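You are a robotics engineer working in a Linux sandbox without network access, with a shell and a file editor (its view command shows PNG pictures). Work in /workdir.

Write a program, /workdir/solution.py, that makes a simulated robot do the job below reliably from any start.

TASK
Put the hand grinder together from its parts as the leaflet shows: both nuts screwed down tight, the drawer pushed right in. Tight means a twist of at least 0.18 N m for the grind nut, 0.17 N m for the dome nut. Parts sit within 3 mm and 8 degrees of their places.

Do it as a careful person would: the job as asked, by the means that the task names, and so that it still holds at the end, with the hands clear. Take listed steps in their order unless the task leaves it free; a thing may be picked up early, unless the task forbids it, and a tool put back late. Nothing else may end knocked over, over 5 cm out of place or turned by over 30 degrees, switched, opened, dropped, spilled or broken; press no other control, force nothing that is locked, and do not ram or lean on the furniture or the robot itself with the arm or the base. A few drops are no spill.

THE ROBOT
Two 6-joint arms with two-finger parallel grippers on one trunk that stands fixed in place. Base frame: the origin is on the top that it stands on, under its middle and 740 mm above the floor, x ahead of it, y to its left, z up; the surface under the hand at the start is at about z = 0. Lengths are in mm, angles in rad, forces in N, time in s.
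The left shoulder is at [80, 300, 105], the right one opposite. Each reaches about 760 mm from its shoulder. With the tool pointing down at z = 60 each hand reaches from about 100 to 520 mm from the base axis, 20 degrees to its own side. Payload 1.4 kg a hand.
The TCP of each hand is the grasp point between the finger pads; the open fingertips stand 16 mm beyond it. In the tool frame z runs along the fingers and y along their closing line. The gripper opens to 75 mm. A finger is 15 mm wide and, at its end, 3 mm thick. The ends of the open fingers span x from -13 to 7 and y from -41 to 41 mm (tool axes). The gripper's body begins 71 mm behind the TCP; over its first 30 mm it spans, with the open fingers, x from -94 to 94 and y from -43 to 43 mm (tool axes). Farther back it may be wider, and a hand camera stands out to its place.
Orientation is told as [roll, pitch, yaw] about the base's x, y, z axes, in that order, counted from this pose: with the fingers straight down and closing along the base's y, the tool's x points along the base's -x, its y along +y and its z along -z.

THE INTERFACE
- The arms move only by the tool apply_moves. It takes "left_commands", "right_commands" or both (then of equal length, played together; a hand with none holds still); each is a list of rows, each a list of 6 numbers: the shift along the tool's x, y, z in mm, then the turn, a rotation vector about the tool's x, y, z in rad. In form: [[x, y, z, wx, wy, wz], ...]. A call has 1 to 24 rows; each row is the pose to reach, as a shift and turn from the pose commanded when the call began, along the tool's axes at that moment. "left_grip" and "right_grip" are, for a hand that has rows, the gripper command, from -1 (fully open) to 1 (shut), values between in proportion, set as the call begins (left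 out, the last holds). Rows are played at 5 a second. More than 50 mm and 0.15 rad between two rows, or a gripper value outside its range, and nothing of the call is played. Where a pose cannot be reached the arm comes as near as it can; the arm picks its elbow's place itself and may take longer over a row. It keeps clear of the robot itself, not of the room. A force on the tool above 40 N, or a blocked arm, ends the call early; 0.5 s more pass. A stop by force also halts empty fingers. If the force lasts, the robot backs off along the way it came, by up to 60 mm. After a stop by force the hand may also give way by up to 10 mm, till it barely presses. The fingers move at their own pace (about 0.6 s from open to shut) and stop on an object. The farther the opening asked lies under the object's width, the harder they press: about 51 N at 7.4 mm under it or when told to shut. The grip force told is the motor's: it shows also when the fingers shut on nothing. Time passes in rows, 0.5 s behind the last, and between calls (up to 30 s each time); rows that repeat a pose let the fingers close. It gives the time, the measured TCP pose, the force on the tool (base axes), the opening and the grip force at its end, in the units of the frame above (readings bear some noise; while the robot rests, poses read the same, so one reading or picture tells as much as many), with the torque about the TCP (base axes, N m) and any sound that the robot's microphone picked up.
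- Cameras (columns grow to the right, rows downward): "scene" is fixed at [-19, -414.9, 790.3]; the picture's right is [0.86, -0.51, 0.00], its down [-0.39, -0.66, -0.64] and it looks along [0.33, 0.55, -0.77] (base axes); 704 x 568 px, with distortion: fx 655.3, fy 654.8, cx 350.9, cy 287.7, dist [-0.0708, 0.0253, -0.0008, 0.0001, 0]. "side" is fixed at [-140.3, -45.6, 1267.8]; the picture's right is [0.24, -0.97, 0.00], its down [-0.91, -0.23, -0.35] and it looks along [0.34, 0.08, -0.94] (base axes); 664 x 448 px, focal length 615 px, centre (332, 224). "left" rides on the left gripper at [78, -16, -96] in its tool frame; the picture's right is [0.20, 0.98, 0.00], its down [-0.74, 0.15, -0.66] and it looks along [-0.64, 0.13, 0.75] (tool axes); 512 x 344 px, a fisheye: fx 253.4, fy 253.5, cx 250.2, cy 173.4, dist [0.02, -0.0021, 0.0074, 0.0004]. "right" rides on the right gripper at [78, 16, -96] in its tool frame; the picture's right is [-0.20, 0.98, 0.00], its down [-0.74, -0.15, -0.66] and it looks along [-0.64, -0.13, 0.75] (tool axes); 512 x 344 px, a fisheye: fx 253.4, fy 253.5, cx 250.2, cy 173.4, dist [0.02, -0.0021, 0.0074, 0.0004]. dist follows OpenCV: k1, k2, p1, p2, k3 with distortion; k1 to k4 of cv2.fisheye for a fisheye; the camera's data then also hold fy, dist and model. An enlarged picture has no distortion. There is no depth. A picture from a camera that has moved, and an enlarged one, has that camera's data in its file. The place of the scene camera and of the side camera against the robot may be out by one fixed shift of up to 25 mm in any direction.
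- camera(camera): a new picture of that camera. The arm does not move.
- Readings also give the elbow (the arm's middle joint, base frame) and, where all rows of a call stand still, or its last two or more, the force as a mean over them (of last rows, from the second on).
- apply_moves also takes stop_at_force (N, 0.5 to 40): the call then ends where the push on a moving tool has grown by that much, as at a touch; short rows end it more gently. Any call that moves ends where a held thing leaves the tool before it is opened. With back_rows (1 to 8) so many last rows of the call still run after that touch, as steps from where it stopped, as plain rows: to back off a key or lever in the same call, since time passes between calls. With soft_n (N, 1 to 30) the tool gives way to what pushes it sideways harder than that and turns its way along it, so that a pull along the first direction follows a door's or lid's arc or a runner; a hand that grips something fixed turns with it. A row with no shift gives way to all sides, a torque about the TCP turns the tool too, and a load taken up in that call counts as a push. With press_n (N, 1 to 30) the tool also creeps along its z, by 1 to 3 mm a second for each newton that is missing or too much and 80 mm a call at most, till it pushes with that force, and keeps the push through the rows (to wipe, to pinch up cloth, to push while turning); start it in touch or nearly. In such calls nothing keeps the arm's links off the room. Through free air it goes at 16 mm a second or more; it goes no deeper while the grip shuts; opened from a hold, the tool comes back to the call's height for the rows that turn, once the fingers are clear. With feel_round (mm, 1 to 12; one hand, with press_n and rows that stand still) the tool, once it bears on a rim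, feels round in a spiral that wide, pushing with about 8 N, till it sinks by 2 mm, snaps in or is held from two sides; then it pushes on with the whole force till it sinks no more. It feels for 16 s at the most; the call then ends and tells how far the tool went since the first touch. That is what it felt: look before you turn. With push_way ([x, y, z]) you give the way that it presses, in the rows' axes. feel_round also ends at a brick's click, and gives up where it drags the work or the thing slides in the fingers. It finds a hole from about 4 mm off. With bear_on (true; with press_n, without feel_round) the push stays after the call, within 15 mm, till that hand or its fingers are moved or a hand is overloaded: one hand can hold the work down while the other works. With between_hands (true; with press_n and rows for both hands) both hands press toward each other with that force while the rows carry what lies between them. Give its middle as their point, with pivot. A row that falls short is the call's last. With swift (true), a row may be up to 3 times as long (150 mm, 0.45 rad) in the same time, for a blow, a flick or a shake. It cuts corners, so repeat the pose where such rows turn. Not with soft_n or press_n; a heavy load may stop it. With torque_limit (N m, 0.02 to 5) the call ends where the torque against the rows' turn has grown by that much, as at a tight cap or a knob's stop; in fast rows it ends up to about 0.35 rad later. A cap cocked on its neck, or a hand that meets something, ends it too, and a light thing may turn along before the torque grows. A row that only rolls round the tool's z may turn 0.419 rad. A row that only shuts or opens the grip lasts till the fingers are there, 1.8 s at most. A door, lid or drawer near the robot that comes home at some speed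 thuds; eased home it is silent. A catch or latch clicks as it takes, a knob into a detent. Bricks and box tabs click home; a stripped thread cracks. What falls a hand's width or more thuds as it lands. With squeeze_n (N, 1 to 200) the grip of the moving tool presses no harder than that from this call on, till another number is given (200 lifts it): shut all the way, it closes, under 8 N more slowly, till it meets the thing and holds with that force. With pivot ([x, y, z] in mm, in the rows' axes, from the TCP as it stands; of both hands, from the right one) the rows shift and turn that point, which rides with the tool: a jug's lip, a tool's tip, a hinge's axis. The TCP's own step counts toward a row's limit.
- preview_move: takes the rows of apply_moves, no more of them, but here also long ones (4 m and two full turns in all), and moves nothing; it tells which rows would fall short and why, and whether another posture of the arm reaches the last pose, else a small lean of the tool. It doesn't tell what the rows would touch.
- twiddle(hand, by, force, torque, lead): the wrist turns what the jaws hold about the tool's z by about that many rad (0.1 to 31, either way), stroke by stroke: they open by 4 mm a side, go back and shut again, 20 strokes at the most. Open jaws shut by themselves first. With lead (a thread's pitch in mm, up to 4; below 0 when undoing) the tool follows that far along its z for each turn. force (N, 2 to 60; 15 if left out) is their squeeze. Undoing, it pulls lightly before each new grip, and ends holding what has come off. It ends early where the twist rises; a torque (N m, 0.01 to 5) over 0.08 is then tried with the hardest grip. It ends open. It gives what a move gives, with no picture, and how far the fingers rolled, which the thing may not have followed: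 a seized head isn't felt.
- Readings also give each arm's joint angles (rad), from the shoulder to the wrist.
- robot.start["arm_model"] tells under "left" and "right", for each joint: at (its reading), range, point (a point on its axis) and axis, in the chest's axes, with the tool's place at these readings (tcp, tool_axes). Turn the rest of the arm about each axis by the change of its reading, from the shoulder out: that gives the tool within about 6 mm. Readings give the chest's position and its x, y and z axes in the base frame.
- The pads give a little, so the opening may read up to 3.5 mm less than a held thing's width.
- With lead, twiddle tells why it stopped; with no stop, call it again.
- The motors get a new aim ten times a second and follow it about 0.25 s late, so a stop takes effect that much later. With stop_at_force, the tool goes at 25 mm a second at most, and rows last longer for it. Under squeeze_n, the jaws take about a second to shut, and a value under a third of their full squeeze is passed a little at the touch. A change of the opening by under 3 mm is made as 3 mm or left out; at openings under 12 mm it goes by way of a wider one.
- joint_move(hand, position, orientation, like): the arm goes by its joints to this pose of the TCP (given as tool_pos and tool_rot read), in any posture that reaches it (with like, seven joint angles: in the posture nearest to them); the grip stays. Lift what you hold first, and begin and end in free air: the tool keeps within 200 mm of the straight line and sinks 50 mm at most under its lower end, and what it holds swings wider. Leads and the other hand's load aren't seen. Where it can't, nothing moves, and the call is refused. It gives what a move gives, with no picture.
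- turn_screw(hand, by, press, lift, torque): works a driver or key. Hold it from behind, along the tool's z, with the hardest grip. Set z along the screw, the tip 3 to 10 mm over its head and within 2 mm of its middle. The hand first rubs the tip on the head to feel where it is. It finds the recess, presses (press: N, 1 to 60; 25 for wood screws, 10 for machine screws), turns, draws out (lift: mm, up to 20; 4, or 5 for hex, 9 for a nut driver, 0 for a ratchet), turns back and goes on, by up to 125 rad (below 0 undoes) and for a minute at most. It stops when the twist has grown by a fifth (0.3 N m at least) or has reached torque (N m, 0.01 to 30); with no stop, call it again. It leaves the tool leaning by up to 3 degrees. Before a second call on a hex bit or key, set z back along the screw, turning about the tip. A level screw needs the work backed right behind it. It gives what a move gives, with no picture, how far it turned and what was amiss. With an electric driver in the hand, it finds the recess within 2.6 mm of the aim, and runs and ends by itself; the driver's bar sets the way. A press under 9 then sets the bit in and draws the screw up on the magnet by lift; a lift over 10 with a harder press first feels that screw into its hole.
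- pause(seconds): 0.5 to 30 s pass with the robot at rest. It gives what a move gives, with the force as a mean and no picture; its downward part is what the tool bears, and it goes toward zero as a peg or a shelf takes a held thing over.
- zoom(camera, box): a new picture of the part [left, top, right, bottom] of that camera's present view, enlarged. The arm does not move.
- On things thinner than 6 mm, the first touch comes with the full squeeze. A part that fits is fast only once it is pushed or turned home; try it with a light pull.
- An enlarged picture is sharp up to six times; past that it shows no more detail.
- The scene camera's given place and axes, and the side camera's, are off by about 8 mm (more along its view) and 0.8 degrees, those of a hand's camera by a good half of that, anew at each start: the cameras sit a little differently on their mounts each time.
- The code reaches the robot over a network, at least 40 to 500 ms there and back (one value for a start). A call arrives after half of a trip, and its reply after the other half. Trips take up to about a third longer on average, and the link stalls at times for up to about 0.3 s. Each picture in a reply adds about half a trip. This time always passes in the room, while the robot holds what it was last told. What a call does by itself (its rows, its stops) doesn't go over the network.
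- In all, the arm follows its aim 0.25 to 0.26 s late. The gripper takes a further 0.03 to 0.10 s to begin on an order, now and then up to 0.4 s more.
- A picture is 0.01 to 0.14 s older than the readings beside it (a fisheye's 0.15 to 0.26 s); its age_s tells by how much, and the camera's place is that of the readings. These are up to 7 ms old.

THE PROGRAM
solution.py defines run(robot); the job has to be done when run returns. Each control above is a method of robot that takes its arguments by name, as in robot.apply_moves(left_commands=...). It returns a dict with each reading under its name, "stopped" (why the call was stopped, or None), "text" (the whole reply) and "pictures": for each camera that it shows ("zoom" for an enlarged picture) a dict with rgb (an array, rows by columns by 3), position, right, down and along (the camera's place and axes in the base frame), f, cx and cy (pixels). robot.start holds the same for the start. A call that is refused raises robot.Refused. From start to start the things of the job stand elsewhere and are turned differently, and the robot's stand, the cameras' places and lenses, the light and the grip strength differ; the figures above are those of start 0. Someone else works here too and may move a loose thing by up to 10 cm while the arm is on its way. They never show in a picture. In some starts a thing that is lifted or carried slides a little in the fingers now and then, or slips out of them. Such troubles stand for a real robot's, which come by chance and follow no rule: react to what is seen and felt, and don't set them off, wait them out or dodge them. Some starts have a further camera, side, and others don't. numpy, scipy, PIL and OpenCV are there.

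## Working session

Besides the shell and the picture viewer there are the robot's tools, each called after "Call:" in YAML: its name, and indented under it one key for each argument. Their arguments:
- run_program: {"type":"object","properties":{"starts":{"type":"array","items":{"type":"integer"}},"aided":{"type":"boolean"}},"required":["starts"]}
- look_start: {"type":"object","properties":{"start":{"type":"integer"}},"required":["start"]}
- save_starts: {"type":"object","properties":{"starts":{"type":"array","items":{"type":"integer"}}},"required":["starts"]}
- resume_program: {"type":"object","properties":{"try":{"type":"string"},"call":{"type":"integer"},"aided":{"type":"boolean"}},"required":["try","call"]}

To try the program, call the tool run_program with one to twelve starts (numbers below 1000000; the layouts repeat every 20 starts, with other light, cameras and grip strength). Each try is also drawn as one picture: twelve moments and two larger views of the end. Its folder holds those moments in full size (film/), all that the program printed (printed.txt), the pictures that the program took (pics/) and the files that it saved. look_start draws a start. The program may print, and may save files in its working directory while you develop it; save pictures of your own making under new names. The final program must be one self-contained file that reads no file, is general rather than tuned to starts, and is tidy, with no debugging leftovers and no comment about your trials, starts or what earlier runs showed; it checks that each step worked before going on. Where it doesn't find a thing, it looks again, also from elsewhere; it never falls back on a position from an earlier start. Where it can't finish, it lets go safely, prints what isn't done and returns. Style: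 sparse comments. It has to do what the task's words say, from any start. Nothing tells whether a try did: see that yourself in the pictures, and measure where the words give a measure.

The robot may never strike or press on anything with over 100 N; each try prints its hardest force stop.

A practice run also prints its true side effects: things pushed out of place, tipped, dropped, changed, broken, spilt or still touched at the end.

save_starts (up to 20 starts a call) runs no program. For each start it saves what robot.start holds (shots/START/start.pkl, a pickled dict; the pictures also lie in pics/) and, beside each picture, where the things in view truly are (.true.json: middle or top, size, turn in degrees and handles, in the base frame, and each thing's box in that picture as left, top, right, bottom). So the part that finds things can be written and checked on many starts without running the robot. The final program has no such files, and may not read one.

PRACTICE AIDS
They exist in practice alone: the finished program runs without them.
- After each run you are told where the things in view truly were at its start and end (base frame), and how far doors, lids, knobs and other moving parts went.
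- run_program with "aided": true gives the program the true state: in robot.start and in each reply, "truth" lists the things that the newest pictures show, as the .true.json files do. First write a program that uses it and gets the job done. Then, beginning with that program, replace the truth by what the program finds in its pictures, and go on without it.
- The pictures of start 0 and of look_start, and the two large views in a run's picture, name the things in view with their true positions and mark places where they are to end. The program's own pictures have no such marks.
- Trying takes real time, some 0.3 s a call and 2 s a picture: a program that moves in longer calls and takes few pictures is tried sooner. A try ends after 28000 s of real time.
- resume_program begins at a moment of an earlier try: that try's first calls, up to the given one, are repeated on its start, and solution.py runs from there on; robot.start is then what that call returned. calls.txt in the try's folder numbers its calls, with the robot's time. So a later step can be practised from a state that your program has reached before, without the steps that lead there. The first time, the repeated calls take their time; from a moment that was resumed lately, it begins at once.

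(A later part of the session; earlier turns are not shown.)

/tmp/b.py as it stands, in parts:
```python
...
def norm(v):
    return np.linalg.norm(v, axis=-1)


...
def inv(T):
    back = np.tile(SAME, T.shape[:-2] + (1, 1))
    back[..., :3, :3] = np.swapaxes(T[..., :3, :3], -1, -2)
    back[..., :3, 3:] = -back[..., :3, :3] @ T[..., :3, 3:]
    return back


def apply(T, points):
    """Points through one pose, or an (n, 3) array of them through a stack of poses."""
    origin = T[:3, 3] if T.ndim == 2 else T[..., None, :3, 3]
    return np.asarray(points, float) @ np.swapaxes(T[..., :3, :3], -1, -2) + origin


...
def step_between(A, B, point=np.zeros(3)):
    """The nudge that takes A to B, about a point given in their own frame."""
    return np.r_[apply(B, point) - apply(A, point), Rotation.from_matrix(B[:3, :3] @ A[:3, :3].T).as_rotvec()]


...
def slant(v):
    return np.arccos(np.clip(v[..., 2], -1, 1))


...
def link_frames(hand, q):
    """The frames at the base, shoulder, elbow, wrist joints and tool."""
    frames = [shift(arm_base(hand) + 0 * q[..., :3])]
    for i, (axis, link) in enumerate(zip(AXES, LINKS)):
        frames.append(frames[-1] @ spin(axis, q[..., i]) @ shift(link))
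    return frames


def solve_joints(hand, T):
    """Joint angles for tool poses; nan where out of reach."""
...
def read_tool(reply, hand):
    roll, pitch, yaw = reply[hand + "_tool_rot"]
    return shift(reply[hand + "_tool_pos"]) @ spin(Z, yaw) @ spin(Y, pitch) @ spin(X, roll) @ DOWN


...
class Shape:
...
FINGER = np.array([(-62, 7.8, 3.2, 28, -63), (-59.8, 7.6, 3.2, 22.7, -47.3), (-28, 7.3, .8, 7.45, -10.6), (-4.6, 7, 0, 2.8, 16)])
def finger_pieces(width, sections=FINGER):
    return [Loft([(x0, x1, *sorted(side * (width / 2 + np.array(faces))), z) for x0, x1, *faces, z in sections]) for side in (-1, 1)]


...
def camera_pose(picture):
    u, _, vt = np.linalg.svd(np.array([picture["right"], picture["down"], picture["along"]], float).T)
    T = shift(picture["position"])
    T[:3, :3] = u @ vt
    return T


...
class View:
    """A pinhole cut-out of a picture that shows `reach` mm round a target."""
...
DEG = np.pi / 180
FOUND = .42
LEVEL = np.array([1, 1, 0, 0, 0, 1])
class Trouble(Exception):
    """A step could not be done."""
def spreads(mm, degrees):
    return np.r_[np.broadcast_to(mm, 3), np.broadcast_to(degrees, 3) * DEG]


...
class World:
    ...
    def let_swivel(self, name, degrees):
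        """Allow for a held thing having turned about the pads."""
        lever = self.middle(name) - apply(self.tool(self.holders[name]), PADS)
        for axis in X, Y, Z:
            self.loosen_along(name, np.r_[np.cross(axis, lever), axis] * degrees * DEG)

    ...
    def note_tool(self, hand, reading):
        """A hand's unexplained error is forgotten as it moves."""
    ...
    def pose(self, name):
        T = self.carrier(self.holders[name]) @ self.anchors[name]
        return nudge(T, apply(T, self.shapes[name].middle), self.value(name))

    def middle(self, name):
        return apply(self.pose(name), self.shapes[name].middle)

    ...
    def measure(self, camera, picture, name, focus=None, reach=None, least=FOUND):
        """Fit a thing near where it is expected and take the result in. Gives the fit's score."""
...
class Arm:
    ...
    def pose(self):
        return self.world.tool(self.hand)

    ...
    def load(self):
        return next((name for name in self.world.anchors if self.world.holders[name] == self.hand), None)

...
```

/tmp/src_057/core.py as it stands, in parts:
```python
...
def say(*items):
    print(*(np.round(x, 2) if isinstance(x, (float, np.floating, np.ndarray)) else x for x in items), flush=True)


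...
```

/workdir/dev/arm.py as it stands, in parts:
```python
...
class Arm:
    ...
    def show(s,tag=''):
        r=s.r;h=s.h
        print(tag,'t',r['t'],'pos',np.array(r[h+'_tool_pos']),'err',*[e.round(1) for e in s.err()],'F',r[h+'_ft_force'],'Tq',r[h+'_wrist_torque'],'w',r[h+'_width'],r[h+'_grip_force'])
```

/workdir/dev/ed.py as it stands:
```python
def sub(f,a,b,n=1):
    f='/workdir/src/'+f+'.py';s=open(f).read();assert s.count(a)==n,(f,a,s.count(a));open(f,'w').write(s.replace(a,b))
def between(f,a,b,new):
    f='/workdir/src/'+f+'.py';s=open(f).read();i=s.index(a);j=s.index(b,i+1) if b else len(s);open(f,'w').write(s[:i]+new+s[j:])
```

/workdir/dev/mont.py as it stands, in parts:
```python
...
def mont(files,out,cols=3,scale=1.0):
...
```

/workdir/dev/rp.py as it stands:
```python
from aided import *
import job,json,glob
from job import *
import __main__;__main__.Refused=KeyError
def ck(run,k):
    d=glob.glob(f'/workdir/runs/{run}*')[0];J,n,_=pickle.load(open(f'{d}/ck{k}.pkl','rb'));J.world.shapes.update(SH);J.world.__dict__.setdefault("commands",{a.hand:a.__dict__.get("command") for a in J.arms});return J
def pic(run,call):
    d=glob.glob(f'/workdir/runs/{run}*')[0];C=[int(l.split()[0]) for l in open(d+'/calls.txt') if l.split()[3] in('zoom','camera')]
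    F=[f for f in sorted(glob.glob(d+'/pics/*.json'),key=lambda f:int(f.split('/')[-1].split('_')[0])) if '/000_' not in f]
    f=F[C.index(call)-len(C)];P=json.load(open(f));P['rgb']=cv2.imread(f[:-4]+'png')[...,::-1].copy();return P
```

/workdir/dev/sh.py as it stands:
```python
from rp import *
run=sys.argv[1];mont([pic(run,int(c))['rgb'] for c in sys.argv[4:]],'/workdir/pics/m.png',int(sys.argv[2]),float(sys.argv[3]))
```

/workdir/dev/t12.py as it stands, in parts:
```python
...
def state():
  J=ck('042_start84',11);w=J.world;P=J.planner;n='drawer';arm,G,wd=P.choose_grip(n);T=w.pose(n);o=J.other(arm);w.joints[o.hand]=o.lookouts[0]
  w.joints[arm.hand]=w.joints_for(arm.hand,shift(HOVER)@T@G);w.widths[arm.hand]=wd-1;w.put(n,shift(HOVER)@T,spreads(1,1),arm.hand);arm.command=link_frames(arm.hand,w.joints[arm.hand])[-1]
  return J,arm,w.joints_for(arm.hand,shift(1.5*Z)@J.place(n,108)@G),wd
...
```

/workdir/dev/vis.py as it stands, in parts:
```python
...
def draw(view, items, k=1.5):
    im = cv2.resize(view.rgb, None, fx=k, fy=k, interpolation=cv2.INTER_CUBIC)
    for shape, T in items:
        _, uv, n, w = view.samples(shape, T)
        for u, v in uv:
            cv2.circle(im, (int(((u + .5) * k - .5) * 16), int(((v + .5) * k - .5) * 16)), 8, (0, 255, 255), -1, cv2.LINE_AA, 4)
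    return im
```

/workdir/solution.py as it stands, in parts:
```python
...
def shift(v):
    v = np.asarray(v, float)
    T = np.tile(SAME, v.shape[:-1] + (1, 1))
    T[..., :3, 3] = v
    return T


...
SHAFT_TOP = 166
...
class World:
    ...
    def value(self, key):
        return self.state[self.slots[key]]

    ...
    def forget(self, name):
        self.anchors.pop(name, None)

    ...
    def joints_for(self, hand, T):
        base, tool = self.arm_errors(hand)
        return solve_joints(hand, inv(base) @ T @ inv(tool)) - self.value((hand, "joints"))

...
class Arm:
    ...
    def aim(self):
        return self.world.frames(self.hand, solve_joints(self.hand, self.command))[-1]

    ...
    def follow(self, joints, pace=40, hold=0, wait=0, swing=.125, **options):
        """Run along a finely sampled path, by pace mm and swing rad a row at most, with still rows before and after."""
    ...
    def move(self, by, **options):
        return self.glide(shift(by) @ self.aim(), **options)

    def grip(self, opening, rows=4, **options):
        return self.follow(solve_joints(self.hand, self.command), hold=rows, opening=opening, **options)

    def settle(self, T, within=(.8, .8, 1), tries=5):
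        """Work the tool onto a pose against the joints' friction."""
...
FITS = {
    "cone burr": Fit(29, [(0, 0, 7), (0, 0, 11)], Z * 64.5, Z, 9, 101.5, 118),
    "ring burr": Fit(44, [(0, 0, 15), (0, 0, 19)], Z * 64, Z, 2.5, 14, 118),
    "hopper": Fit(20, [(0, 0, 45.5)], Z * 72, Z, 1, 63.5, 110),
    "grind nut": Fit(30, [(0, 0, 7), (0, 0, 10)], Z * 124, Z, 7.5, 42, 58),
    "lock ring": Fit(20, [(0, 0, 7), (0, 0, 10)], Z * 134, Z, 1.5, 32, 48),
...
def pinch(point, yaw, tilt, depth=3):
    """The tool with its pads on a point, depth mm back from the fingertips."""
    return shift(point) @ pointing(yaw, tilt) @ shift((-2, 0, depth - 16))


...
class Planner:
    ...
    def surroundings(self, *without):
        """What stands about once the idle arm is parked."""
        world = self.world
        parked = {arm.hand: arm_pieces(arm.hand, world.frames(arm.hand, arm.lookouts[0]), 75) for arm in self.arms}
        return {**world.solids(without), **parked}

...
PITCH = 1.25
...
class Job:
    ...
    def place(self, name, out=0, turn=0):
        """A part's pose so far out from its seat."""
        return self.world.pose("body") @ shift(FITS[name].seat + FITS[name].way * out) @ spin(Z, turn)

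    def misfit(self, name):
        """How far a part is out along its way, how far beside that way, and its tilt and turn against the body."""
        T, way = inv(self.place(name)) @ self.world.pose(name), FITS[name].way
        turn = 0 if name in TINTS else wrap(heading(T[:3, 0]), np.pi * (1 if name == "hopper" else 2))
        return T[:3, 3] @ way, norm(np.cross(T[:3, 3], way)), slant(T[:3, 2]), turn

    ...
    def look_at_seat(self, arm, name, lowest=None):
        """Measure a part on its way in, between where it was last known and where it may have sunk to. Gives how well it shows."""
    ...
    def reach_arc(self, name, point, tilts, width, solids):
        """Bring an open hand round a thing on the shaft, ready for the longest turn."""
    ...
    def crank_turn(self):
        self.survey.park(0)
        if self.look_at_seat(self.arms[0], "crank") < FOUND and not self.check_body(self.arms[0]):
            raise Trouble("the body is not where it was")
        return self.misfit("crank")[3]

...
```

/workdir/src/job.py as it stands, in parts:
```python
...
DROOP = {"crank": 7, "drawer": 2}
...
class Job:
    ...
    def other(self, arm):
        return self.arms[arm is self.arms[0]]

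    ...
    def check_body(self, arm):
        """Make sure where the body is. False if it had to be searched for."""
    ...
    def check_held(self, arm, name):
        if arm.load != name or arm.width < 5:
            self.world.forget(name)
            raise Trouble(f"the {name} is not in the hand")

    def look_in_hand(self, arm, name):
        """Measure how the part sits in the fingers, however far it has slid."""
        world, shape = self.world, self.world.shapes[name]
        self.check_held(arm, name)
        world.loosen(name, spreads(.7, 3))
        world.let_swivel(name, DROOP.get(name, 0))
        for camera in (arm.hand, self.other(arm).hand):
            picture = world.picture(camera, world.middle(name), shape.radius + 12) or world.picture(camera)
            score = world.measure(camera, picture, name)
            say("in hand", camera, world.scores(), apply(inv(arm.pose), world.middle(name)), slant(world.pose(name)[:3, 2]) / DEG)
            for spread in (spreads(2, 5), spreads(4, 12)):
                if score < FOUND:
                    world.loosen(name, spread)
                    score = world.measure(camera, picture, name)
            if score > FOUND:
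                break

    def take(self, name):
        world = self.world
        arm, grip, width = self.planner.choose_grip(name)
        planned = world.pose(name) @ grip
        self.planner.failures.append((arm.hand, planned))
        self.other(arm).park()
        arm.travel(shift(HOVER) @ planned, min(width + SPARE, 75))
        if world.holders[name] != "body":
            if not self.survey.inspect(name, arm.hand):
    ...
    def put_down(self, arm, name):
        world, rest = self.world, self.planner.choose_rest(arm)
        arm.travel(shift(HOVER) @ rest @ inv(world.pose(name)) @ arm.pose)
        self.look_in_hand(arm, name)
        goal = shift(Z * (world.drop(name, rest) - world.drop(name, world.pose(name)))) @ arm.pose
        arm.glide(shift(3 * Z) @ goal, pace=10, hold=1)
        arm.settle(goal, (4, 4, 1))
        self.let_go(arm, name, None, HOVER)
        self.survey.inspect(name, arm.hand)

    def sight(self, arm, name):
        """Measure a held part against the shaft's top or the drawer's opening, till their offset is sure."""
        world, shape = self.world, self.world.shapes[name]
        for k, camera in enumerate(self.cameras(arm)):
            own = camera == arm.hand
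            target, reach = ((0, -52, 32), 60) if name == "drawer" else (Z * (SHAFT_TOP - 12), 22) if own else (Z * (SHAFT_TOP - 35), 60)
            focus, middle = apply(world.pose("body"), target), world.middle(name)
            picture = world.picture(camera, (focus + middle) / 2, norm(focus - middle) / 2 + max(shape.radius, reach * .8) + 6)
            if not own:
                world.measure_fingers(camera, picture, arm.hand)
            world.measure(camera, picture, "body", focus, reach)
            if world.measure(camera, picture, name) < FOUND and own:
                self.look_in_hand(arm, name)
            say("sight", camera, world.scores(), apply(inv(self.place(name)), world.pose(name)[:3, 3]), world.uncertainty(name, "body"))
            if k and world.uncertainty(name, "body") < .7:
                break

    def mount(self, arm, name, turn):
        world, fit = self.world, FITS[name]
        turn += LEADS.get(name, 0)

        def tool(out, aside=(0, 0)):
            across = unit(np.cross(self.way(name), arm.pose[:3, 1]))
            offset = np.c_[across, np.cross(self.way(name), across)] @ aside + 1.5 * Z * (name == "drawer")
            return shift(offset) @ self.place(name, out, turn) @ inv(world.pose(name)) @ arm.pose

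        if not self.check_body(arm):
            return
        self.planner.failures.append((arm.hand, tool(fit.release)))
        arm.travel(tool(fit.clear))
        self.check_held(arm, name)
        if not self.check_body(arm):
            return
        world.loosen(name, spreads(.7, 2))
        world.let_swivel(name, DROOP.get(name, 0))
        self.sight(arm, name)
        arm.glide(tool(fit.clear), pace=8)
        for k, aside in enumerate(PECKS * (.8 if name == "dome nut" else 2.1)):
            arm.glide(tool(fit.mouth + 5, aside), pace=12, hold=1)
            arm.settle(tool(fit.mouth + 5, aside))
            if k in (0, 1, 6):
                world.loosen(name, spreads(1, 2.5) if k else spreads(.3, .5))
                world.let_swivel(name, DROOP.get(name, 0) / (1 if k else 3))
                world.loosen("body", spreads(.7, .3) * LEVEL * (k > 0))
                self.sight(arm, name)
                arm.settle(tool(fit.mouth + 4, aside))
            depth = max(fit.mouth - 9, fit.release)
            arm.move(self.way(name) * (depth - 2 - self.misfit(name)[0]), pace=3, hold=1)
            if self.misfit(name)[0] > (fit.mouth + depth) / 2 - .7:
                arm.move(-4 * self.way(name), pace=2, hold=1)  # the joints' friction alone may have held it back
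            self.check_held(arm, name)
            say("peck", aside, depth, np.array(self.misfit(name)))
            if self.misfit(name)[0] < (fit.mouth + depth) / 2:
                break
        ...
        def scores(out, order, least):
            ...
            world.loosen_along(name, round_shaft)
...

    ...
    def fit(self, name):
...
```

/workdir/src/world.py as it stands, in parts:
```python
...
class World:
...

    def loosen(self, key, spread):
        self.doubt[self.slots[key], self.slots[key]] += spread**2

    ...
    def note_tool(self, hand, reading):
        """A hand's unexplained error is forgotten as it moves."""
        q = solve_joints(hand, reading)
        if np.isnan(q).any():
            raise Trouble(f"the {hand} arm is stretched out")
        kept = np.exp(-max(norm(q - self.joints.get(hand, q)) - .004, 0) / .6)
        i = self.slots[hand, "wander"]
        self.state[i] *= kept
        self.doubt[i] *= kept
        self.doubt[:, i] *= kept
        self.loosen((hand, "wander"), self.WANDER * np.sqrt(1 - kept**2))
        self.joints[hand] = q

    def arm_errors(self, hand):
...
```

```bash
cd /workdir; cp -r src /tmp/src_058; PYTHONPATH=dev python3 - <<'E'
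from ed import *
sub('world','''        """A hand's unexplained error is forgotten as it moves."""
        q = solve_joints(hand, reading)
        if np.isnan(q).any():
            raise Trouble(f"the {hand} arm is stretched out")
        kept = np.exp(-max(norm(q - self.joints.get(hand, q)) - .004, 0) / .6)
        i = self.slots[hand, "wander"]
        self.state[i] *= kept
        self.doubt[i] *= kept
        self.doubt[:, i] *= kept
        self.loosen((hand, "wander"), self.WANDER * np.sqrt(1 - kept**2))
        self.joints[hand] = q
''','''        """A hand's unexplained error is forgotten as it moves; that of its load turns along with it."""
        q = solve_joints(hand, reading)
        if np.isnan(q).any():
            raise Trouble(f"the {hand} arm is stretched out")
        before, self.joints[hand] = self.joints.get(hand, q), q
        kept = np.exp(-max(norm(q - before) - .004, 0) / .6)
        self.transform((hand, "wander"), kept * np.eye(6))
        self.loosen((hand, "wander"), self.WANDER * np.sqrt(1 - kept**2))
        for name in self.anchors:
            if self.holders[name] == hand:
                turn = reading @ inv(link_frames(hand, before)[-1])
                self.transform(name, np.kron(np.eye(2), turn[:3, :3]))
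''')
sub('world','''    def loosen(self, key, spread):
''','''    def transform(self, key, M):
        i = self.slots[key]
        self.state[i], self.doubt[i] = M @ self.state[i], M @ self.doubt[i]
        self.doubt[:, i] = self.doubt[:, i] @ M.T

    def loosen(self, key, spread):
''')
E
grep -n "widest_arc" -A26 src/planner.py | head -50; grep -n "def choose_rest" -A32 src/planner.py; grep -n "def inspect" -A32 src/survey.py
```

```text
194:    def widest_arc(self, point, tilts, widths, solids):
195-        """The arm, the tilt and the falling yaws of the longest turn that a hand can make about an upright axis."""
196-        best = (0, None, None, [])
197-        for arm, tilt in itertools.product(self.arms, tilts):
198-            yaws = heading(point - arm_base(arm.hand)) + np.linspace(1.7, -1.7, 35)
199-            cost = self.strain(arm, pinch(point, yaws, tilt), 8 * Z, widths, solids)
200-            for good, run in itertools.groupby(range(len(yaws)), lambda i: cost[i] < 1.4):
201-                run = list(run)
202-                if good and len(run) > 4:
203-                    best = max(best, ((2 - cost[run]).sum(), arm, tilt, yaws[run]), key=first)
204-        return best[1:]
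205-
206-    def easiest(self, T, tools, extra, *conditions):
207-        """The cost, the arm and the best of some tool poses, which are given in the frame of a thing at T."""
208-        costs = [self.strain(arm, T @ tools, *conditions) + extra for arm in self.arms]
209-        side, i = np.unravel_index(np.argmin(costs), np.shape(costs))
210-        return np.min(costs), self.arms[side], tools[i]
211-
212-    def choose_crank_grip(self):
213-        yaw, tilt = np.array(list(itertools.product(circle(24), (.3, .5, .7, .9)))).T
214-        tools = pinch((84, 0, 25), yaw, tilt, 5)
215-        return self.easiest(self.world.pose("crank"), tools, .5 * np.abs(np.sin(yaw)), HOVER, (28, 42), self.surroundings())
216-
217-    def choose_drawer_grip(self, body, solids):
218-        roll, tilt = np.array(list(itertools.product(np.linspace(-.8, .8, 9), (.8, .9, 1)))).T
219-        tools = shift(KNOB) @ spin(Y, roll) @ pinch(0 * Z, np.pi / 2, tilt, 4)
220-        return self.easiest(body @ shift(FITS["drawer"].seat), tools, np.abs(roll), -55 * body[:3, 1], (18, 42), solids)
179:    def choose_rest(self, arm):
180-        """A pose to let go of the held part in, as little above the ground as the fingers allow."""
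181-        (turns, grips), solids = self.held(arm), self.surroundings(arm.load)
182-        rests, onward, _ = self.detours(arm.load, solids)
183-        options = []
184-        for height in (1, 3, 5, 8, 12, 20):
185-            for T, rest in zip(shift(Z * height) @ rests, np.minimum(onward, 20) + height):
186-                if not options or rest < min(options, key=first)[0]:
187-                    costs = self.costs(arm, arm.load, T, grips, solids)
188-                    options.append((costs.min() + rest, T @ spin(Z, turns[costs.argmin()])))
189-        cost, T = min(options, key=first)
190-        if cost == np.inf:
191-            raise Trouble(f"there is no place for the {arm.load}")
192-        return T
193-
194-    def widest_arc(self, point, tilts, widths, solids):
195-        """The arm, the tilt and the falling yaws of the longest turn that a hand can make about an upright axis."""
196-        best = (0, None, None, [])
197-        for arm, tilt in itertools.product(self.arms, tilts):
198-            yaws = heading(point - arm_base(arm.hand)) + np.linspace(1.7, -1.7, 35)
199-            cost = self.strain(arm, pinch(point, yaws, tilt), 8 * Z, widths, solids)
200-            for good, run in itertools.groupby(range(len(yaws)), lambda i: cost[i] < 1.4):
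201-                run = list(run)
202-                if good and len(run) > 4:
203-                    best = max(best, ((2 - cost[run]).sum(), arm, tilt, yaws[run]), key=first)
204-        return best[1:]
205-
206-    def easiest(self, T, tools, extra, *conditions):
207-        """The cost, the arm and the best of some tool poses, which are given in the frame of a thing at T."""
208-        costs = [self.strain(arm, T @ tools, *conditions) + extra for arm in self.arms]
209-        side, i = np.unravel_index(np.argmin(costs), np.shape(costs))
210-        return np.min(costs), self.arms[side], tools[i]
211-
264:    def inspect(self, name, camera):
265-        """Look closely at a loose thing. If it is not there, it is forgotten."""
266-        world, shape = self.world, self.world.shapes[name]
267-        picture = world.picture(camera, world.middle(name), shape.radius + 20) or world.picture(camera)
268-        score, _, T, *_ = self.recognise(name, camera, picture, world.middle(name), 20)
269-        if name in TWINS and not world.holders.get(TWINS[name]):
270-            rival = self.recognise(TWINS[name], camera, picture, world.middle(name), 20)
271-            say("twin", name, score, rival[0])
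272-            if rival[0] > max(score + .15, .68) and norm(rival[2][:2, 3] - world.middle(name)[:2]) < 15:
273-                world.forget(name)
274-                self.accept(*rival[1:])
275-                return False
276-        alike = world.pose(name)[:3, 2] @ T[:3, 2] > .97 and (name in (*TINTS, "hopper") or world.pose(name)[:3, 0] @ T[:3, 0] > .97)
277-        least = max(score - BONUS.get(name, 0) - (.2 if alike else .06), FOUND)
278-        world.loosen(name, spreads(2, 3))
279-        kept = world.measure(camera, picture, name, least=least)
280-        say("inspect", name, score, kept, alike, world.surprise)
281-        if score > .5 and kept < least:
282-            self.accept(name, T, camera, picture)
283-        elif kept > FOUND:
284-            world.rest(name)
285-        else:
286-            self.misses.append(world.middle(name))
287-            world.forget(name)
288-        return name in world.anchors
289-
290-    def find_body_again(self):
291-        """Search for the body, with all that is on it."""
292-        world, bare = self.world, self.world.shapes["body"]
293-        self.park(0)
294-        on = {name: inv(world.pose("body")) @ world.pose(name) for name in world.anchors if world.holders[name] == "body"}
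295-        world.shapes["body"] = Shape(sum((world.pieces(*item) for item in on.items()), BODY))
296-        world.shapes["body"].middle = bare.middle
```

```bash
cd /workdir; PYTHONPATH=dev python3 - <<'E'
from ed import *
between('job','    def look_in_hand(','    def take(','''    def look_in_hand(self, arm, name):
        """Measure how the part sits in the fingers, however far it has slid. False if that does not show."""
        world, shape = self.world, self.world.shapes[name]
        self.check_held(arm, name)
        world.let_swivel(name, DROOP.get(name, 0))
        for camera, least in (arm.hand, FOUND), (self.other(arm).hand, .55):
            picture = world.picture(camera, world.middle(name), shape.radius + 12) or world.picture(camera)
            for spread in spreads(.7, 3), spreads(2, 5), spreads(4, 12):
                world.loosen(name, spread)
                score = world.measure(camera, picture, name, least=least)
                say("in hand", camera, world.scores(), apply(inv(arm.pose), world.middle(name)), slant(world.pose(name)[:3, 2]) / DEG)
                if score > least:
                    return True
        return False

''')
sub('job','''            if world.measure(camera, picture, name) < FOUND and own:
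                self.look_in_hand(arm, name)
''','''            if world.measure(camera, picture, name) < FOUND and own and not self.look_in_hand(arm, name):
                raise Trouble(f"the {name} does not show in the hand")
''')
sub('job','''        if arm:
            self.look_in_hand(arm, name)
        return arm
''','''        if arm and not self.look_in_hand(arm, name):
            return self.put_down(arm, name)
        return arm
''')
sub('job','''        if not self.check_body(arm):
            return
        self.planner.failures.append((arm.hand, tool(fit.release)))''','''        def take_aim(spread, droop):
            world.loosen(name, spread)
            world.let_swivel(name, DROOP.get(name, 0) * droop)
            self.sight(arm, name)
            if norm(step_between(arm.pose, tool(0))[3:]) > 20 * DEG:
                raise Trouble(f"the {name} has turned in the fingers")

        if not self.check_body(arm):
            return
        self.planner.failures.append((arm.hand, tool(fit.release)))''')
sub('job','''        world.loosen(name, spreads(.7, 2))
        world.let_swivel(name, DROOP.get(name, 0))
        self.sight(arm, name)
        arm.glide''','''        take_aim(spreads(.7, 2), 1)
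        arm.glide''')
sub('job','''                world.loosen(name, spreads(1, 2.5) if k else spreads(.3, .5))
                world.let_swivel(name, DROOP.get(name, 0) / (1 if k else 3))
                world.loosen("body", spreads(.7, .3) * LEVEL * (k > 0))
                self.sight(arm, name)
''','''                world.loosen("body", spreads(.7, .3) * LEVEL * (k > 0))
                take_aim(*((spreads(1, 2.5), 1) if k else (spreads(.3, .5), .33)))
''')
E
grep -n "def between" -A6 dev/ed.py; grep -n "def look_in_hand" -A18 src/job.py | tail -6
```

```text
3:def between(f,a,b,new):
4-    f='/workdir/src/'+f+'.py';s=open(f).read();i=s.index(a);j=s.index(b,i+1) if b else len(s);open(f,'w').write(s[:i]+new+s[j:])
86-        return False
87-
88-    def take(self, name):
89-        world = self.world
90-        arm, grip, width = self.planner.choose_grip(name)
91-        planned = world.pose(name) @ grip
```

```bash
cd /workdir; diff /tmp/src_058/job.py src/job.py | head -90; diff /tmp/src_058/world.py src/world.py | wc -l; head -c 300 solution.py
```

```text
74c74
<         """Measure how the part sits in the fingers, however far it has slid."""
---
>         """Measure how the part sits in the fingers, however far it has slid. False if that does not show."""
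77d76
<         world.loosen(name, spreads(.7, 3))
79c78
<         for camera in (arm.hand, self.other(arm).hand):
---
>         for camera, least in (arm.hand, FOUND), (self.other(arm).hand, .55):
81,88c80,86
<             score = world.measure(camera, picture, name)
<             say("in hand", camera, world.scores(), apply(inv(arm.pose), world.middle(name)), slant(world.pose(name)[:3, 2]) / DEG)
<             for spread in (spreads(2, 5), spreads(4, 12)):
<                 if score < FOUND:
<                     world.loosen(name, spread)
<                     score = world.measure(camera, picture, name)
<             if score > FOUND:
<                 break
---
>             for spread in spreads(.7, 3), spreads(2, 5), spreads(4, 12):
>                 world.loosen(name, spread)
>                 score = world.measure(camera, picture, name, least=least)
>                 say("in hand", camera, world.scores(), apply(inv(arm.pose), world.middle(name)), slant(world.pose(name)[:3, 2]) / DEG)
>                 if score > least:
>                     return True
>         return False
160,161c158,159
<             if world.measure(camera, picture, name) < FOUND and own:
<                 self.look_in_hand(arm, name)
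---
>             if world.measure(camera, picture, name) < FOUND and own and not self.look_in_hand(arm, name):
>                 raise Trouble(f"the {name} does not show in the hand")
174a173,179
>         def take_aim(spread, droop):
>             world.loosen(name, spread)
>             world.let_swivel(name, DROOP.get(name, 0) * droop)
>             self.sight(arm, name)
>             if norm(step_between(arm.pose, tool(0))[3:]) > 20 * DEG:
>                 raise Trouble(f"the {name} has turned in the fingers")
> 
182,184c187
<         world.loosen(name, spreads(.7, 2))
<         world.let_swivel(name, DROOP.get(name, 0))
<         self.sight(arm, name)
---
>         take_aim(spreads(.7, 2), 1)
190,191d192
<                 world.loosen(name, spreads(1, 2.5) if k else spreads(.3, .5))
<                 world.let_swivel(name, DROOP.get(name, 0) / (1 if k else 3))
193c194
<                 self.sight(arm, name)
---
>                 take_aim(*((spreads(1, 2.5), 1) if k else (spreads(.3, .5), .33)))
276,277c277,278
<         if arm:
<             self.look_in_hand(arm, name)
---
>         if arm and not self.look_in_hand(arm, name):
>             return self.put_down(arm, name)
27
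import collections
import contextlib
import copy
import itertools
import cv2
import numpy as np
from scipy.spatial.transform import Rotation

# ---------------------------------------------------------------- geometry

X, Y, Z = np.eye(3)
SAME = np.eye(4)
DOWN = np.diag([-1., 1, -1, 1])


def first(
```

```bash
cd /workdir; PYTHONPATH=dev python3 - <<'E'
from ed import *
between('job','    def screw(','    def crank_turn(','''    def look_at_nut(self, arm, name):
        """Measure a nut, with the parts under it, from the hand that stands round it."""
        world = self.world
        world.loosen(name, spreads([.1, .1, 1], .3))
        world.loosen((arm.hand, "wander"), world.WANDER)
        picture = world.picture(arm.hand, world.middle(name), 55)
        world.measure(arm.hand, picture, "body", world.middle(name), 45)
        for part in ("hopper", "lock ring", name):
            if world.holders.get(part) == "body":
                world.measure(arm.hand, picture, part)

    def screw(self, name, short=0):
        """Run a nut down stroke by stroke, and tighten it unless it is to stop short of its seat."""
        world, width = self.world, FITS[name].width
        if not self.fit(name):
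            return False
        out, height = self.misfit(name)[0], FITS[name].contacts[0][2] + (name == "dome nut")

        def point():
            return self.place(name, max(out, 0) + height)[:3, 3]

        def arc(yaws):
            return world.joints_for(arm.hand, shift(lead) @ pinch(point(), yaws, tilt))

        arm, tilt, yaws = self.reach_arc(name, point, (.55, .7), width, self.planner.surroundings(name))
        at, lead, firm, held, tight, misses = len(yaws) // 2, np.zeros(3), out < .5, False, 0, 0
        for stroke in range(45):
            arm.follow(arc(yaws[at::-1]), wait=3, hold=1, swing=.14, opening=width + 14)
            if stroke % 5 == 0 or not held:
                was = apply(inv(arm.pose), world.middle(name))  # dev
                self.look_at_nut(arm, name)
                say("height", world.scores(), out, self.misfit(name)[0], apply(inv(arm.pose), world.middle(name)) - was)
                out, wander = self.misfit(name)[0], world.value((arm.hand, "wander"))
            world.state[world.slots[arm.hand, "wander"]] = wander  # the same posture has the same error
            goal = pinch(point(), yaws[0], tilt)
            arm.settle(goal, (2, 2, 1.2))
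            lead = np.clip(arm.aim()[:3, 3] - goal[:3, 3], -3, 3)
            arm.grip(0, 4, squeeze_n=50 if firm else 25)
            before, free = arm.pose, True
            miss, gripped = step_between(goal, arm.pose)[:3], arm.width  # dev
            if width - 6 < arm.width < width + 1.5:
                free = arm.follow(arc(yaws[:9]), swing=.035, torque_limit=.26) if firm else arm.follow(arc(yaws), swing=.13, torque_limit=.15)
            held, turned = width - 6 < arm.width < width + 1.5, -step_between(before, arm.pose)[5]
            at = int(np.clip(round(turned / .1), 0, len(yaws) - 1))
            say("stroke", stroke, firm, free, out, "turned", turned, "w", gripped, arm.width, miss)
            sunk = min(turned / (2 * np.pi) * PITCH, max(out, 0))
            world.anchors[name] = shift(-Z * sunk) @ world.anchors[name]
            out, misses = out - sunk, misses + (not held)
            if held:
                tight, firm = (tight + 1) * (firm and not free), not free or (out < .3 and not firm)
            if tight == 2 or misses == 2 or (short and out < short):
                break
        arm.follow(arc(np.linspace(yaws[at], yaws[len(yaws) // 2], 12)), wait=3, opening=width + 14)
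        arm.move(Z * (SHAFT_TOP + 40 - FITS[name].seat[2] - height))
        if self.look_at_seat(arm, name) < FOUND and not held:
            world.forget(name)
            return False
        return self.misfit(name)[0] < 2 and (tight == 2 or short > 0)

''')
E
dev/stub 058_start126 5 7; cat solution.py
```

```text
import sys;sys.path.insert(0,'/workdir/dev')
import live
def run(robot): live.quiet(robot,'/workdir/runs/058_start126/ck5.pkl',stop=7)
```

Call:
resume_program:
  try: "058_start126"
  call: 218

```text
start 126: the program ran to its end; ended at 877 s after 273 calls; force stops 0; side effects: none; picture: runs/059_start126/film.png
truly, at the start (base frame, mm): hand grinder body middle [391.0, 33.0, 93.0], turned 87.0 degrees; cone burr middle [268.0, 24.0, 21.0], turned -110.0 degrees; ring burr middle [205.0, 146.0, 20.0], turned 13.0 degrees; copper hopper middle [276.0, -91.0, 36.0], turned 97.0 degrees; lock ring middle [163.0, 11.0, 5.0], turned -88.0 degrees; hand grinder crank middle [270.0, 203.0, 28.0], turned 100.0 degrees; hand grinder drawer middle [425.0, -136.0, 31.0], turned 35.0 degrees; grind nut middle [192.0, -37.0, 15.0], turned 141.0 degrees; dome nut middle [239.0, -174.0, 20.0], turned -166.0 degrees; green staff t-shirt middle [324.0, 455.0, 40.0], its own corners (two of the hem, then the upper outer ends) [[401.0, 355.0, 2.0], [204.0, 456.0, 2.0], [212.0, 440.0, 19.0], [377.0, 463.0, 1.0]], the middle of its top edge [246.0, 501.0, 11.0], 14% lying open; grinder parts board middle [318.0, -3.0, 5.0], turned -83.0 degrees; grinder leaflet middle [591.0, -15.0, 133.0], turned -82.0 degrees; label printer cover middle [758.0, 471.0, 246.0], turned to -0.0 degrees (shut 0.0, open 100.0); coffee filter bag middle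 [786.0, 134.0, 168.0], turned 108.0 degrees
truly, at the end (base frame, mm): hand grinder body middle [404.0, 33.0, 93.0], turned -38.0 degrees; cone burr middle [402.0, 30.0, 85.0], turned -65.0 degrees; ring burr middle [402.0, 31.0, 84.0], turned 12.0 degrees; copper hopper middle [402.0, 30.0, 108.0], turned 144.0 degrees; lock ring middle [163.0, 11.0, 5.0], turned -88.0 degrees; hand grinder crank middle [259.0, 136.0, 28.0], turned 109.0 degrees; hand grinder drawer middle [425.0, -136.0, 31.0], turned 35.0 degrees; grind nut middle [402.0, 31.0, 140.0], turned -88.0 degrees; dome nut middle [239.0, -174.0, 20.0], turned -166.0 degrees; green staff t-shirt middle [324.0, 455.0, 40.0], its own corners (two of the hem, then the upper outer ends) [[401.0, 355.0, 2.0], [204.0, 456.0, 2.0], [212.0, 440.0, 19.0], [377.0, 463.0, 1.0]], the middle of its top edge [246.0, 501.0, 11.0], 14% lying open; grinder parts board middle [318.0, -2.0, 5.0], turned -83.0 degrees
truly, parts that move: label printer cover turns from 0 (shut) to 100 (open) degrees: -0 at the start, -0 to -0 on the way, -0 at the end
Stopped, as it did not work in several tries. Not done: the grind nut
```

```bash
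cd /workdir; dev/lg 059_start126 | cut -c1-180 | head -40
```

```text
#### step 5 screw ('grind nut',) call 218 cpu 1
arc left 0.7 [0.53 -1.87]
body right <b69>
height <b21 h74!22 g63> 6.97 6.77 [-1.89 12.2 1.18]
stopped: stopped in row 3 (left hand): the held thing left the tool; the commanded pose is now the measured one
stroke 0 False True 6.77 turned -0.0 w 5.2 5.2 [9.79 -0.87 7.06]
height <b68!17 h77 g68> 6.77 7.32 [-0.65 1.19 0.65]
stroke 1 False True 7.32 turned 2.39 w 28.0 28.0 [2.21 -4.97 -0.07]
stroke 2 False True 6.84 turned 2.4 w 28.0 28.0 [2.42 -4.18 1.14]
stroke 3 False True 6.36 turned 2.41 w 27.6 27.6 [2.77 -3.78 1.8]
stroke 4 False True 5.89 turned 2.41 w 28.0 28.0 [2.61 -3.58 -0.62]
height <b60!23 h75 g67> 5.41 4.86 [-0.43 3.7 0.13]
stopped: stopped in row 3 (left hand): the held thing left the tool; the commanded pose is now the measured one
stroke 5 False False 4.86 turned 0.27 w 26.4 5.2 [3.93 -4.31 0.97]
seat grind nut ['ri', 'le', 'sc', 'si'] <b68 b66 b73!27 b72 g63 g63 g00 g65 g65 g59 g63 g00> [5.67 0.24 1.45 0.] 0.52
arc left 0.7 [0.53 -1.87]
body right <b68>
height <b61!15 h74 g68> 5.67 5.22 [-0.12 3.74 0.87]
stroke 0 False True 5.22 turned 2.4 w 27.6 27.6 [3.31 -4.23 -1.01]
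stroke 1 False True 4.74 turned 2.4 w 28.0 27.6 [3.16 -4.8 -1.73]
stroke 2 False True 4.26 turned 2.4 w 28.0 28.0 [3.27 -4.89 -1.76]
stroke 3 False True 3.78 turned 2.4 w 28.0 28.0 [3.18 -4.63 -0.34]
stopped: stopped in row 5 (left hand): the held thing left the tool; the commanded pose is now the measured one
stroke 4 False False 3.31 turned 0.53 w 28.0 5.2 [2.93 -3.86 0.86]
height <b61!18 h76 g61> 3.2 3.31 [-0.69 2.46 0.67]
stroke 5 False True 3.31 turned 2.41 w 27.6 27.6 [3.19 -3.73 2.18]
stroke 6 False True 2.83 turned -0.0 w 24.0 24.0 [4.25 -3.98 4.43]
seat grind nut ['ri', 'le', 'sc', 'si'] <b65 b66 b89 b70 g60 g64 g00 g67 g67 g62 g57 g00> [3.08 0.03 1.58 0.] 0.49
arc left 0.7 [0.63 -1.87]
body right <b68>
height <b62!20 h72 g64> 3.08 2.71 [-0.01 2.95 0.85]
stroke 0 False True 2.71 turned 2.5 w 28.0 27.6 [3.31 -4.55 -1.47]
stroke 1 False True 2.22 turned -0.0 w 23.6 23.6 [4.69 -3.27 4.48]
height <b66!17 h75 g60> 2.22 2.21 [-0.38 0.47 0.8]
stopped: stopped in row 14 (left hand): the held thing left the tool; the commanded pose is now the measured one
stroke 2 False False 2.21 turned 1.71 w 25.2 9.6 [4.84 -3.23 0.53]
seat grind nut ['ri', 'le', 'sc', 'si'] <b66 b69 b71!29 b74 g56 g65 g00 g66 g66 g64 g58 g00> [1.73 0.25 2.06 0.] 0.49
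arc left 0.7 [0.63 -1.87]
body right <b68>
height <b63!19 h76 g56> 1.73 1.92 [-0.67 2.13 0.82]
```

```bash
cd /workdir/dev; cat > t35.py <<'E'
from rp import *
d=glob.glob(f'/workdir/runs/{sys.argv[1]}*')[0];M=pickle.load(open(d+'/moves.pkl','rb'))
for n,h,q,R in M:
    if int(sys.argv[2])<=n<=int(sys.argv[3]):
        qr=solve_joints(h,read_tool({h+'_'+a:b for a,b in R.items()},h))
        print(n,h[0],'w',R['width'],'T',R['wrist_torque'],'F',R['ft_force'],'q',np.round(q,2),'dq',np.round((q-qr)*100).astype(int),np.round(link_frames(h,q)[-1][:3,3]-R['tool_pos'],1))
E
python3 t35.py 059_start126 219 244; python3 sh.py 059_start126 3 1 221 224 227 2>&1 | tail -1; sed -n 219,240p ../runs/059_start126/calls.txt | tr '\n' ';'
```

```text
219 r w 74.8 T [-0.04, -0.01, -0.01] F [0.5, 0.5, 0.0] q [-0.45 -0.6   1.7   1.35 -0.85  1.8 ] dq [1 0 0 0 0 1] [ 0.2  1.2 -0.2]
220 l w 53.2 T [-0.06, -0.03, -0.09] F [-6.1, 5.5, -6.7] q [-0.64  0.23  1.28  0.93  0.04 -0.02] dq [ 0  0  1 -1  0  0] [ 0.5  0.  -2. ]
222 l w 53.2 T [-0.02, 0.03, 0.01] F [-1.5, 1.0, -1.5] q [-0.64  0.23  1.28  0.93  0.04 -0.02] dq [ 0  0  1 -1 -1  0] [ 0.6  0.1 -1.7]
223 l w 53.2 T [-0.02, 0.02, 0.02] F [1.4, -1.0, 1.2] q [-0.64  0.19  1.58  0.66  0.04 -0.02] dq [ 0 -1  0 -1  0  1] [ 0.8 -0.1  2.5]
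224 l w 44.0 T [-0.01, 0.01, -0.05] F [-2.2, 1.9, -2.0] q [-0.81  0.57  1.01  1.38 -0.65 -1.32] dq [ 0  1 -1  1 -1 -1] [-0.  -0.6 -0.9]
226 l w 44.0 T [0.0, 0.02, 0.03] F [1.6, -2.4, 2.2] q [-0.81  0.53  1.08  1.35 -0.65 -1.31] dq [ 0 -1  0  0  0  0] [0.3 0.7 2.5]
227 l w 44.0 T [0.01, -0.1, -0.01] F [-3.7, 4.1, -4.2] q [-0.8   0.51  1.1   1.34 -0.65 -1.31] dq [ 0 -1  1 -1 -1  0] [0.3 1.4 3.1]
228 l w 44.0 T [-0.02, 0.01, 0.0] F [0.9, -2.7, 1.1] q [-0.8   0.5   1.11  1.33 -0.65 -1.31] dq [ 0  0 -1  0  0  0] [0.4 0.4 2.4]
229 l w 5.2 T [0.0, -0.02, 0.0] F [0.2, 0.5, 0.6] q [-0.8   0.49  1.11  1.29 -0.67 -1.31] dq [0 0 0 0 0 0] [-0. -0. -0.]
230 l w 44.4 T [0.01, -0.01, -0.01] F [-0.5, 1.9, -0.3] q [-0.8   0.51  1.09  1.34 -0.65 -1.3 ] dq [ 0  1 -1  1  0  0] [-0.3 -1.6 -1.9]
232 l w 44.4 T [0.01, -0.03, 0.01] F [-0.1, -1.5, 0.0] q [-0.8   0.51  1.1   1.33 -0.64 -1.3 ] dq [0 1 0 0 1 0] [ 0.2 -1.3 -3.5]
233 l w 44.4 T [0.02, 0.04, -0.01] F [0.6, -0.6, 1.3] q [-0.8   0.51  1.11  1.32 -0.64 -1.3 ] dq [0 1 0 0 0 0] [ 0.7 -1.1 -2.4]
234 l w 28.0 T [-0.06, -0.02, -0.02] F [0.2, -1.2, 0.3] q [-0.8   0.51  1.11  1.32 -0.64 -1.3 ] dq [0 0 0 1 0 0] [-2.3  3.8 -2.5]
235 l w 28.0 T [0.05, 0.05, 0.08] F [3.1, -2.8, 1.9] q [-0.49  0.61  0.96  1.42  0.7   1.28] dq [ 1  1 -1 -2 -2  2] [ 9.8  1.8 -0.9]
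236 l w 43.6 T [0.01, 0.07, -0.02] F [-6.3, 7.6, -5.2] q [-0.8   0.52  1.09  1.33 -0.64 -1.31] dq [ 0  1 -1  0  0  0] [ 0.8 -0.9 -0.5]
237 l w 43.6 T [0.0, -0.01, -0.03] F [2.3, -1.4, 1.5] q [-0.8   0.51  1.1   1.33 -0.64 -1.31] dq [0 0 0 0 1 0] [0.3 0.2 1.9]
238 l w 43.6 T [0.02, 0.02, 0.02] F [1.1, -1.3, 1.0] q [-0.8   0.5   1.11  1.32 -0.64 -1.3 ] dq [ 0 -1  0  0  0  1] [0.3 0.9 3.6]
239 l w 43.6 T [0.01, 0.0, 0.05] F [-0.7, 0.6, -1.0] q [-0.8   0.49  1.12  1.32 -0.64 -1.3 ] dq [ 0 -1  1 -1  0  1] [0.5 1.  2.5]
240 l w 28.0 T [-0.11, -0.08, 0.08] F [1.1, -1.9, -0.7] q [-0.8   0.49  1.12  1.32 -0.64 -1.3 ] dq [ 0 -1  0  2 -1  1] [-2.2  4.8  1.7]
241 l w 28.0 T [-0.04, -0.02, 0.09] F [-9.0, 2.2, -6.3] q [-0.48  0.62  0.93  1.45  0.7   1.29] dq [ 1  1 -3 -1 -1  1] [9.5 2.3 3.6]
242 l w 44.0 T [0.09, 0.07, -0.01] F [3.8, -4.6, 3.1] q [-0.8   0.52  1.07  1.35 -0.64 -1.31] dq [ 0  1 -1  1  0  0] [ 0.8 -0.6 -1.6]
243 l w 44.0 T [-0.01, 0.03, 0.02] F [1.9, -2.4, 1.2] q [-0.8   0.51  1.1   1.33 -0.64 -1.31] dq [ 0  0 -1  0  0 -1] [ 0.8 -0.5  1.7]
244 l w 44.0 T [-0.06, 0.0, -0.05] F [-4.9, 7.0, -5.5] q [-0.8   0.5   1.11  1.33 -0.64 -1.31] dq [ 0 -1  1 -1  0  0] [1.1 0.4 2.6]
ValueError: 224 is not in list
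219 351.4 s apply_moves;220 356.4 s apply_moves;221 356.6 s zoom;222 357.6 s apply_moves;223 359.4 s apply_moves;224 362.8 s apply_moves;225 362.9 s zoom;226 364.9 s apply_moves;227 366.1 s apply_moves;228 367.1 s apply_moves;229 369.8 s apply_moves;230 371.6 s apply_moves;231 371.7 s zoom;232 373.5 s apply_moves;233 374.5 s apply_moves;234 376.7 s apply_moves;235 382.7 s apply_moves;236 388.3 s apply_moves;237 389.4 s apply_moves;238 390.4 s apply_moves;239 391.4 s apply_moves;240 393.6 s apply_moves;
```

View /workdir/runs/059_start126/film.png

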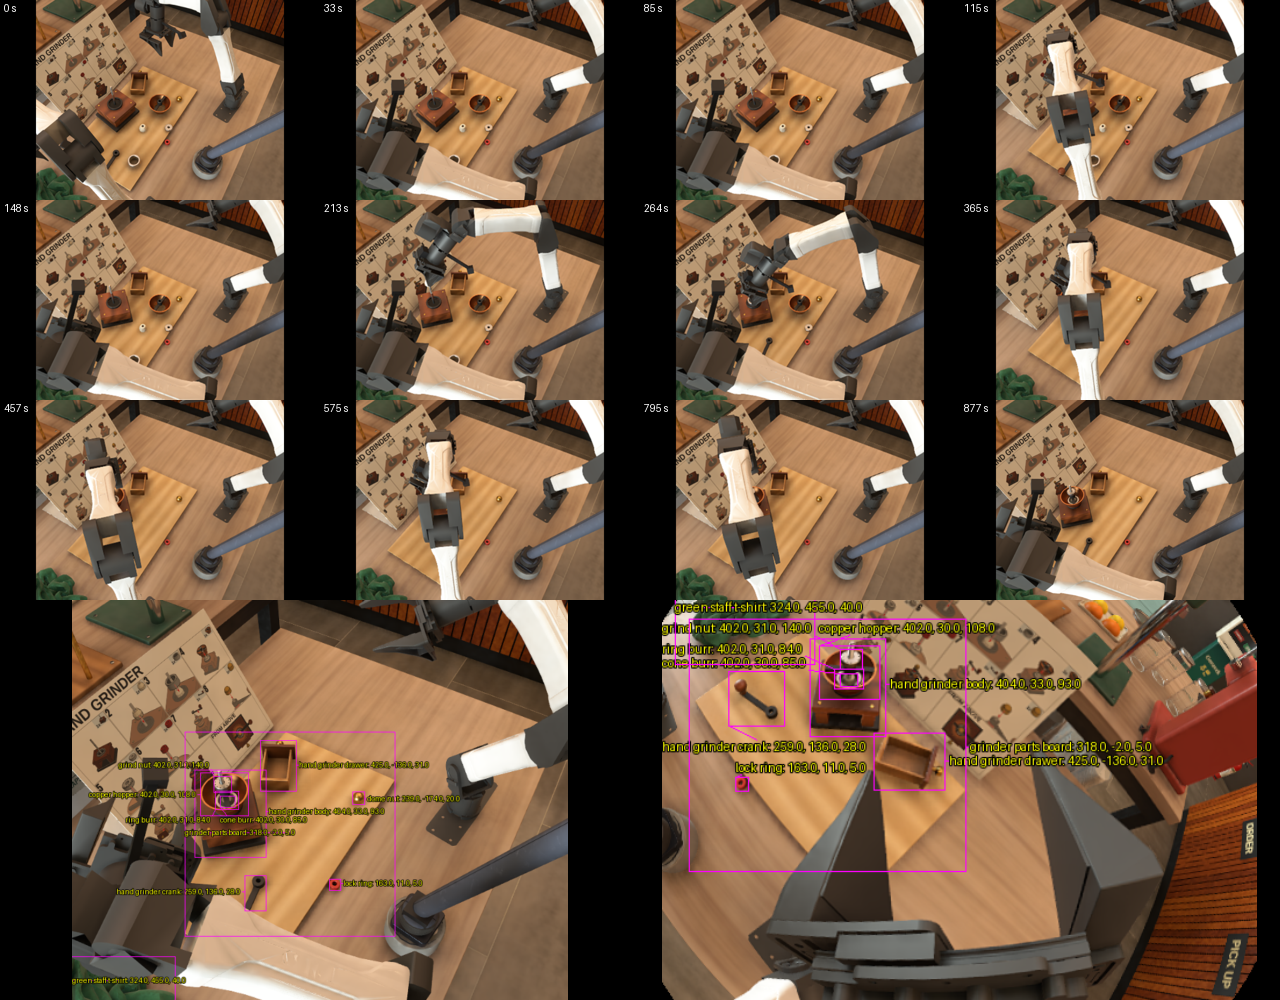

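```bash
cd /workdir/dev; grep -n zoom ../runs/059_start126/calls.txt | awk '$1+0>218{printf "%s ", $1}' | cut -c1-150; cat > t36.py <<'E'
from rp import *
J=ck('058_start126',5);W=J.world
for k in W.slots:
    if isinstance(k,tuple) and k[0]=='left': print(k,np.round(W.value(k)/([DEG]*6 if k[1]=='joints' else [1,1,1,DEG,DEG,DEG]),2),np.round(np.sqrt(np.diag(W.doubt)[W.slots[k]])/([DEG]*6 if k[1]=='joints' else [1,1,1,DEG,DEG,DEG]),2))
ims=[]
for c,w in ((225,44),(231,44.4)):
    P=pic('059_start126',c);W.note_tool('left',camera_pose(P)@inv(W.mounts['left']))
    T=W.tool('left');v=View(P,W.camera('left'),T[:3,3],55,600)
    ims.append(draw(v,[(Shape(finger_pieces(w,FINGER[1:])),T),(W.shapes['grind nut'],W.pose('grind nut'))],600))
mont(ims,'/workdir/pics/m.png',2)
E
python3 t36.py
```

```text
221:221 225:225 231:231 254:254 260:260 261:261 262:262 263:263 265:265 269:269 294:294 308:308 309:309 310:310 311:311 313:313 317:317 329:329 335:33
('left', 'camera') [ 4.21 -5.41  5.38  0.98 -0.13 -0.3 ] [0.51 0.44 0.67 0.19 0.2  0.17]
('left', 'joints') [-0.62  0.88  0.21 -0.45 -0.54  1.45] [0.52 0.4  0.67 0.61 0.43 0.62]
('left', 'base') [-8.65  8.45  9.81  0.41 -0.83 -0.01] [3.71 3.38 2.71 0.31 0.31 0.1 ]
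('left', 'tool') [ 4.9  -2.18 -0.44 -0.3  -0.26  0.09] [1.16 1.42 1.89 0.22 0.24 0.29]
('left', 'wander') [-0.32 -0.05 -0.52 -0.    0.04  0.01] [0.77 0.79 0.84 0.16 0.16 0.17]
```

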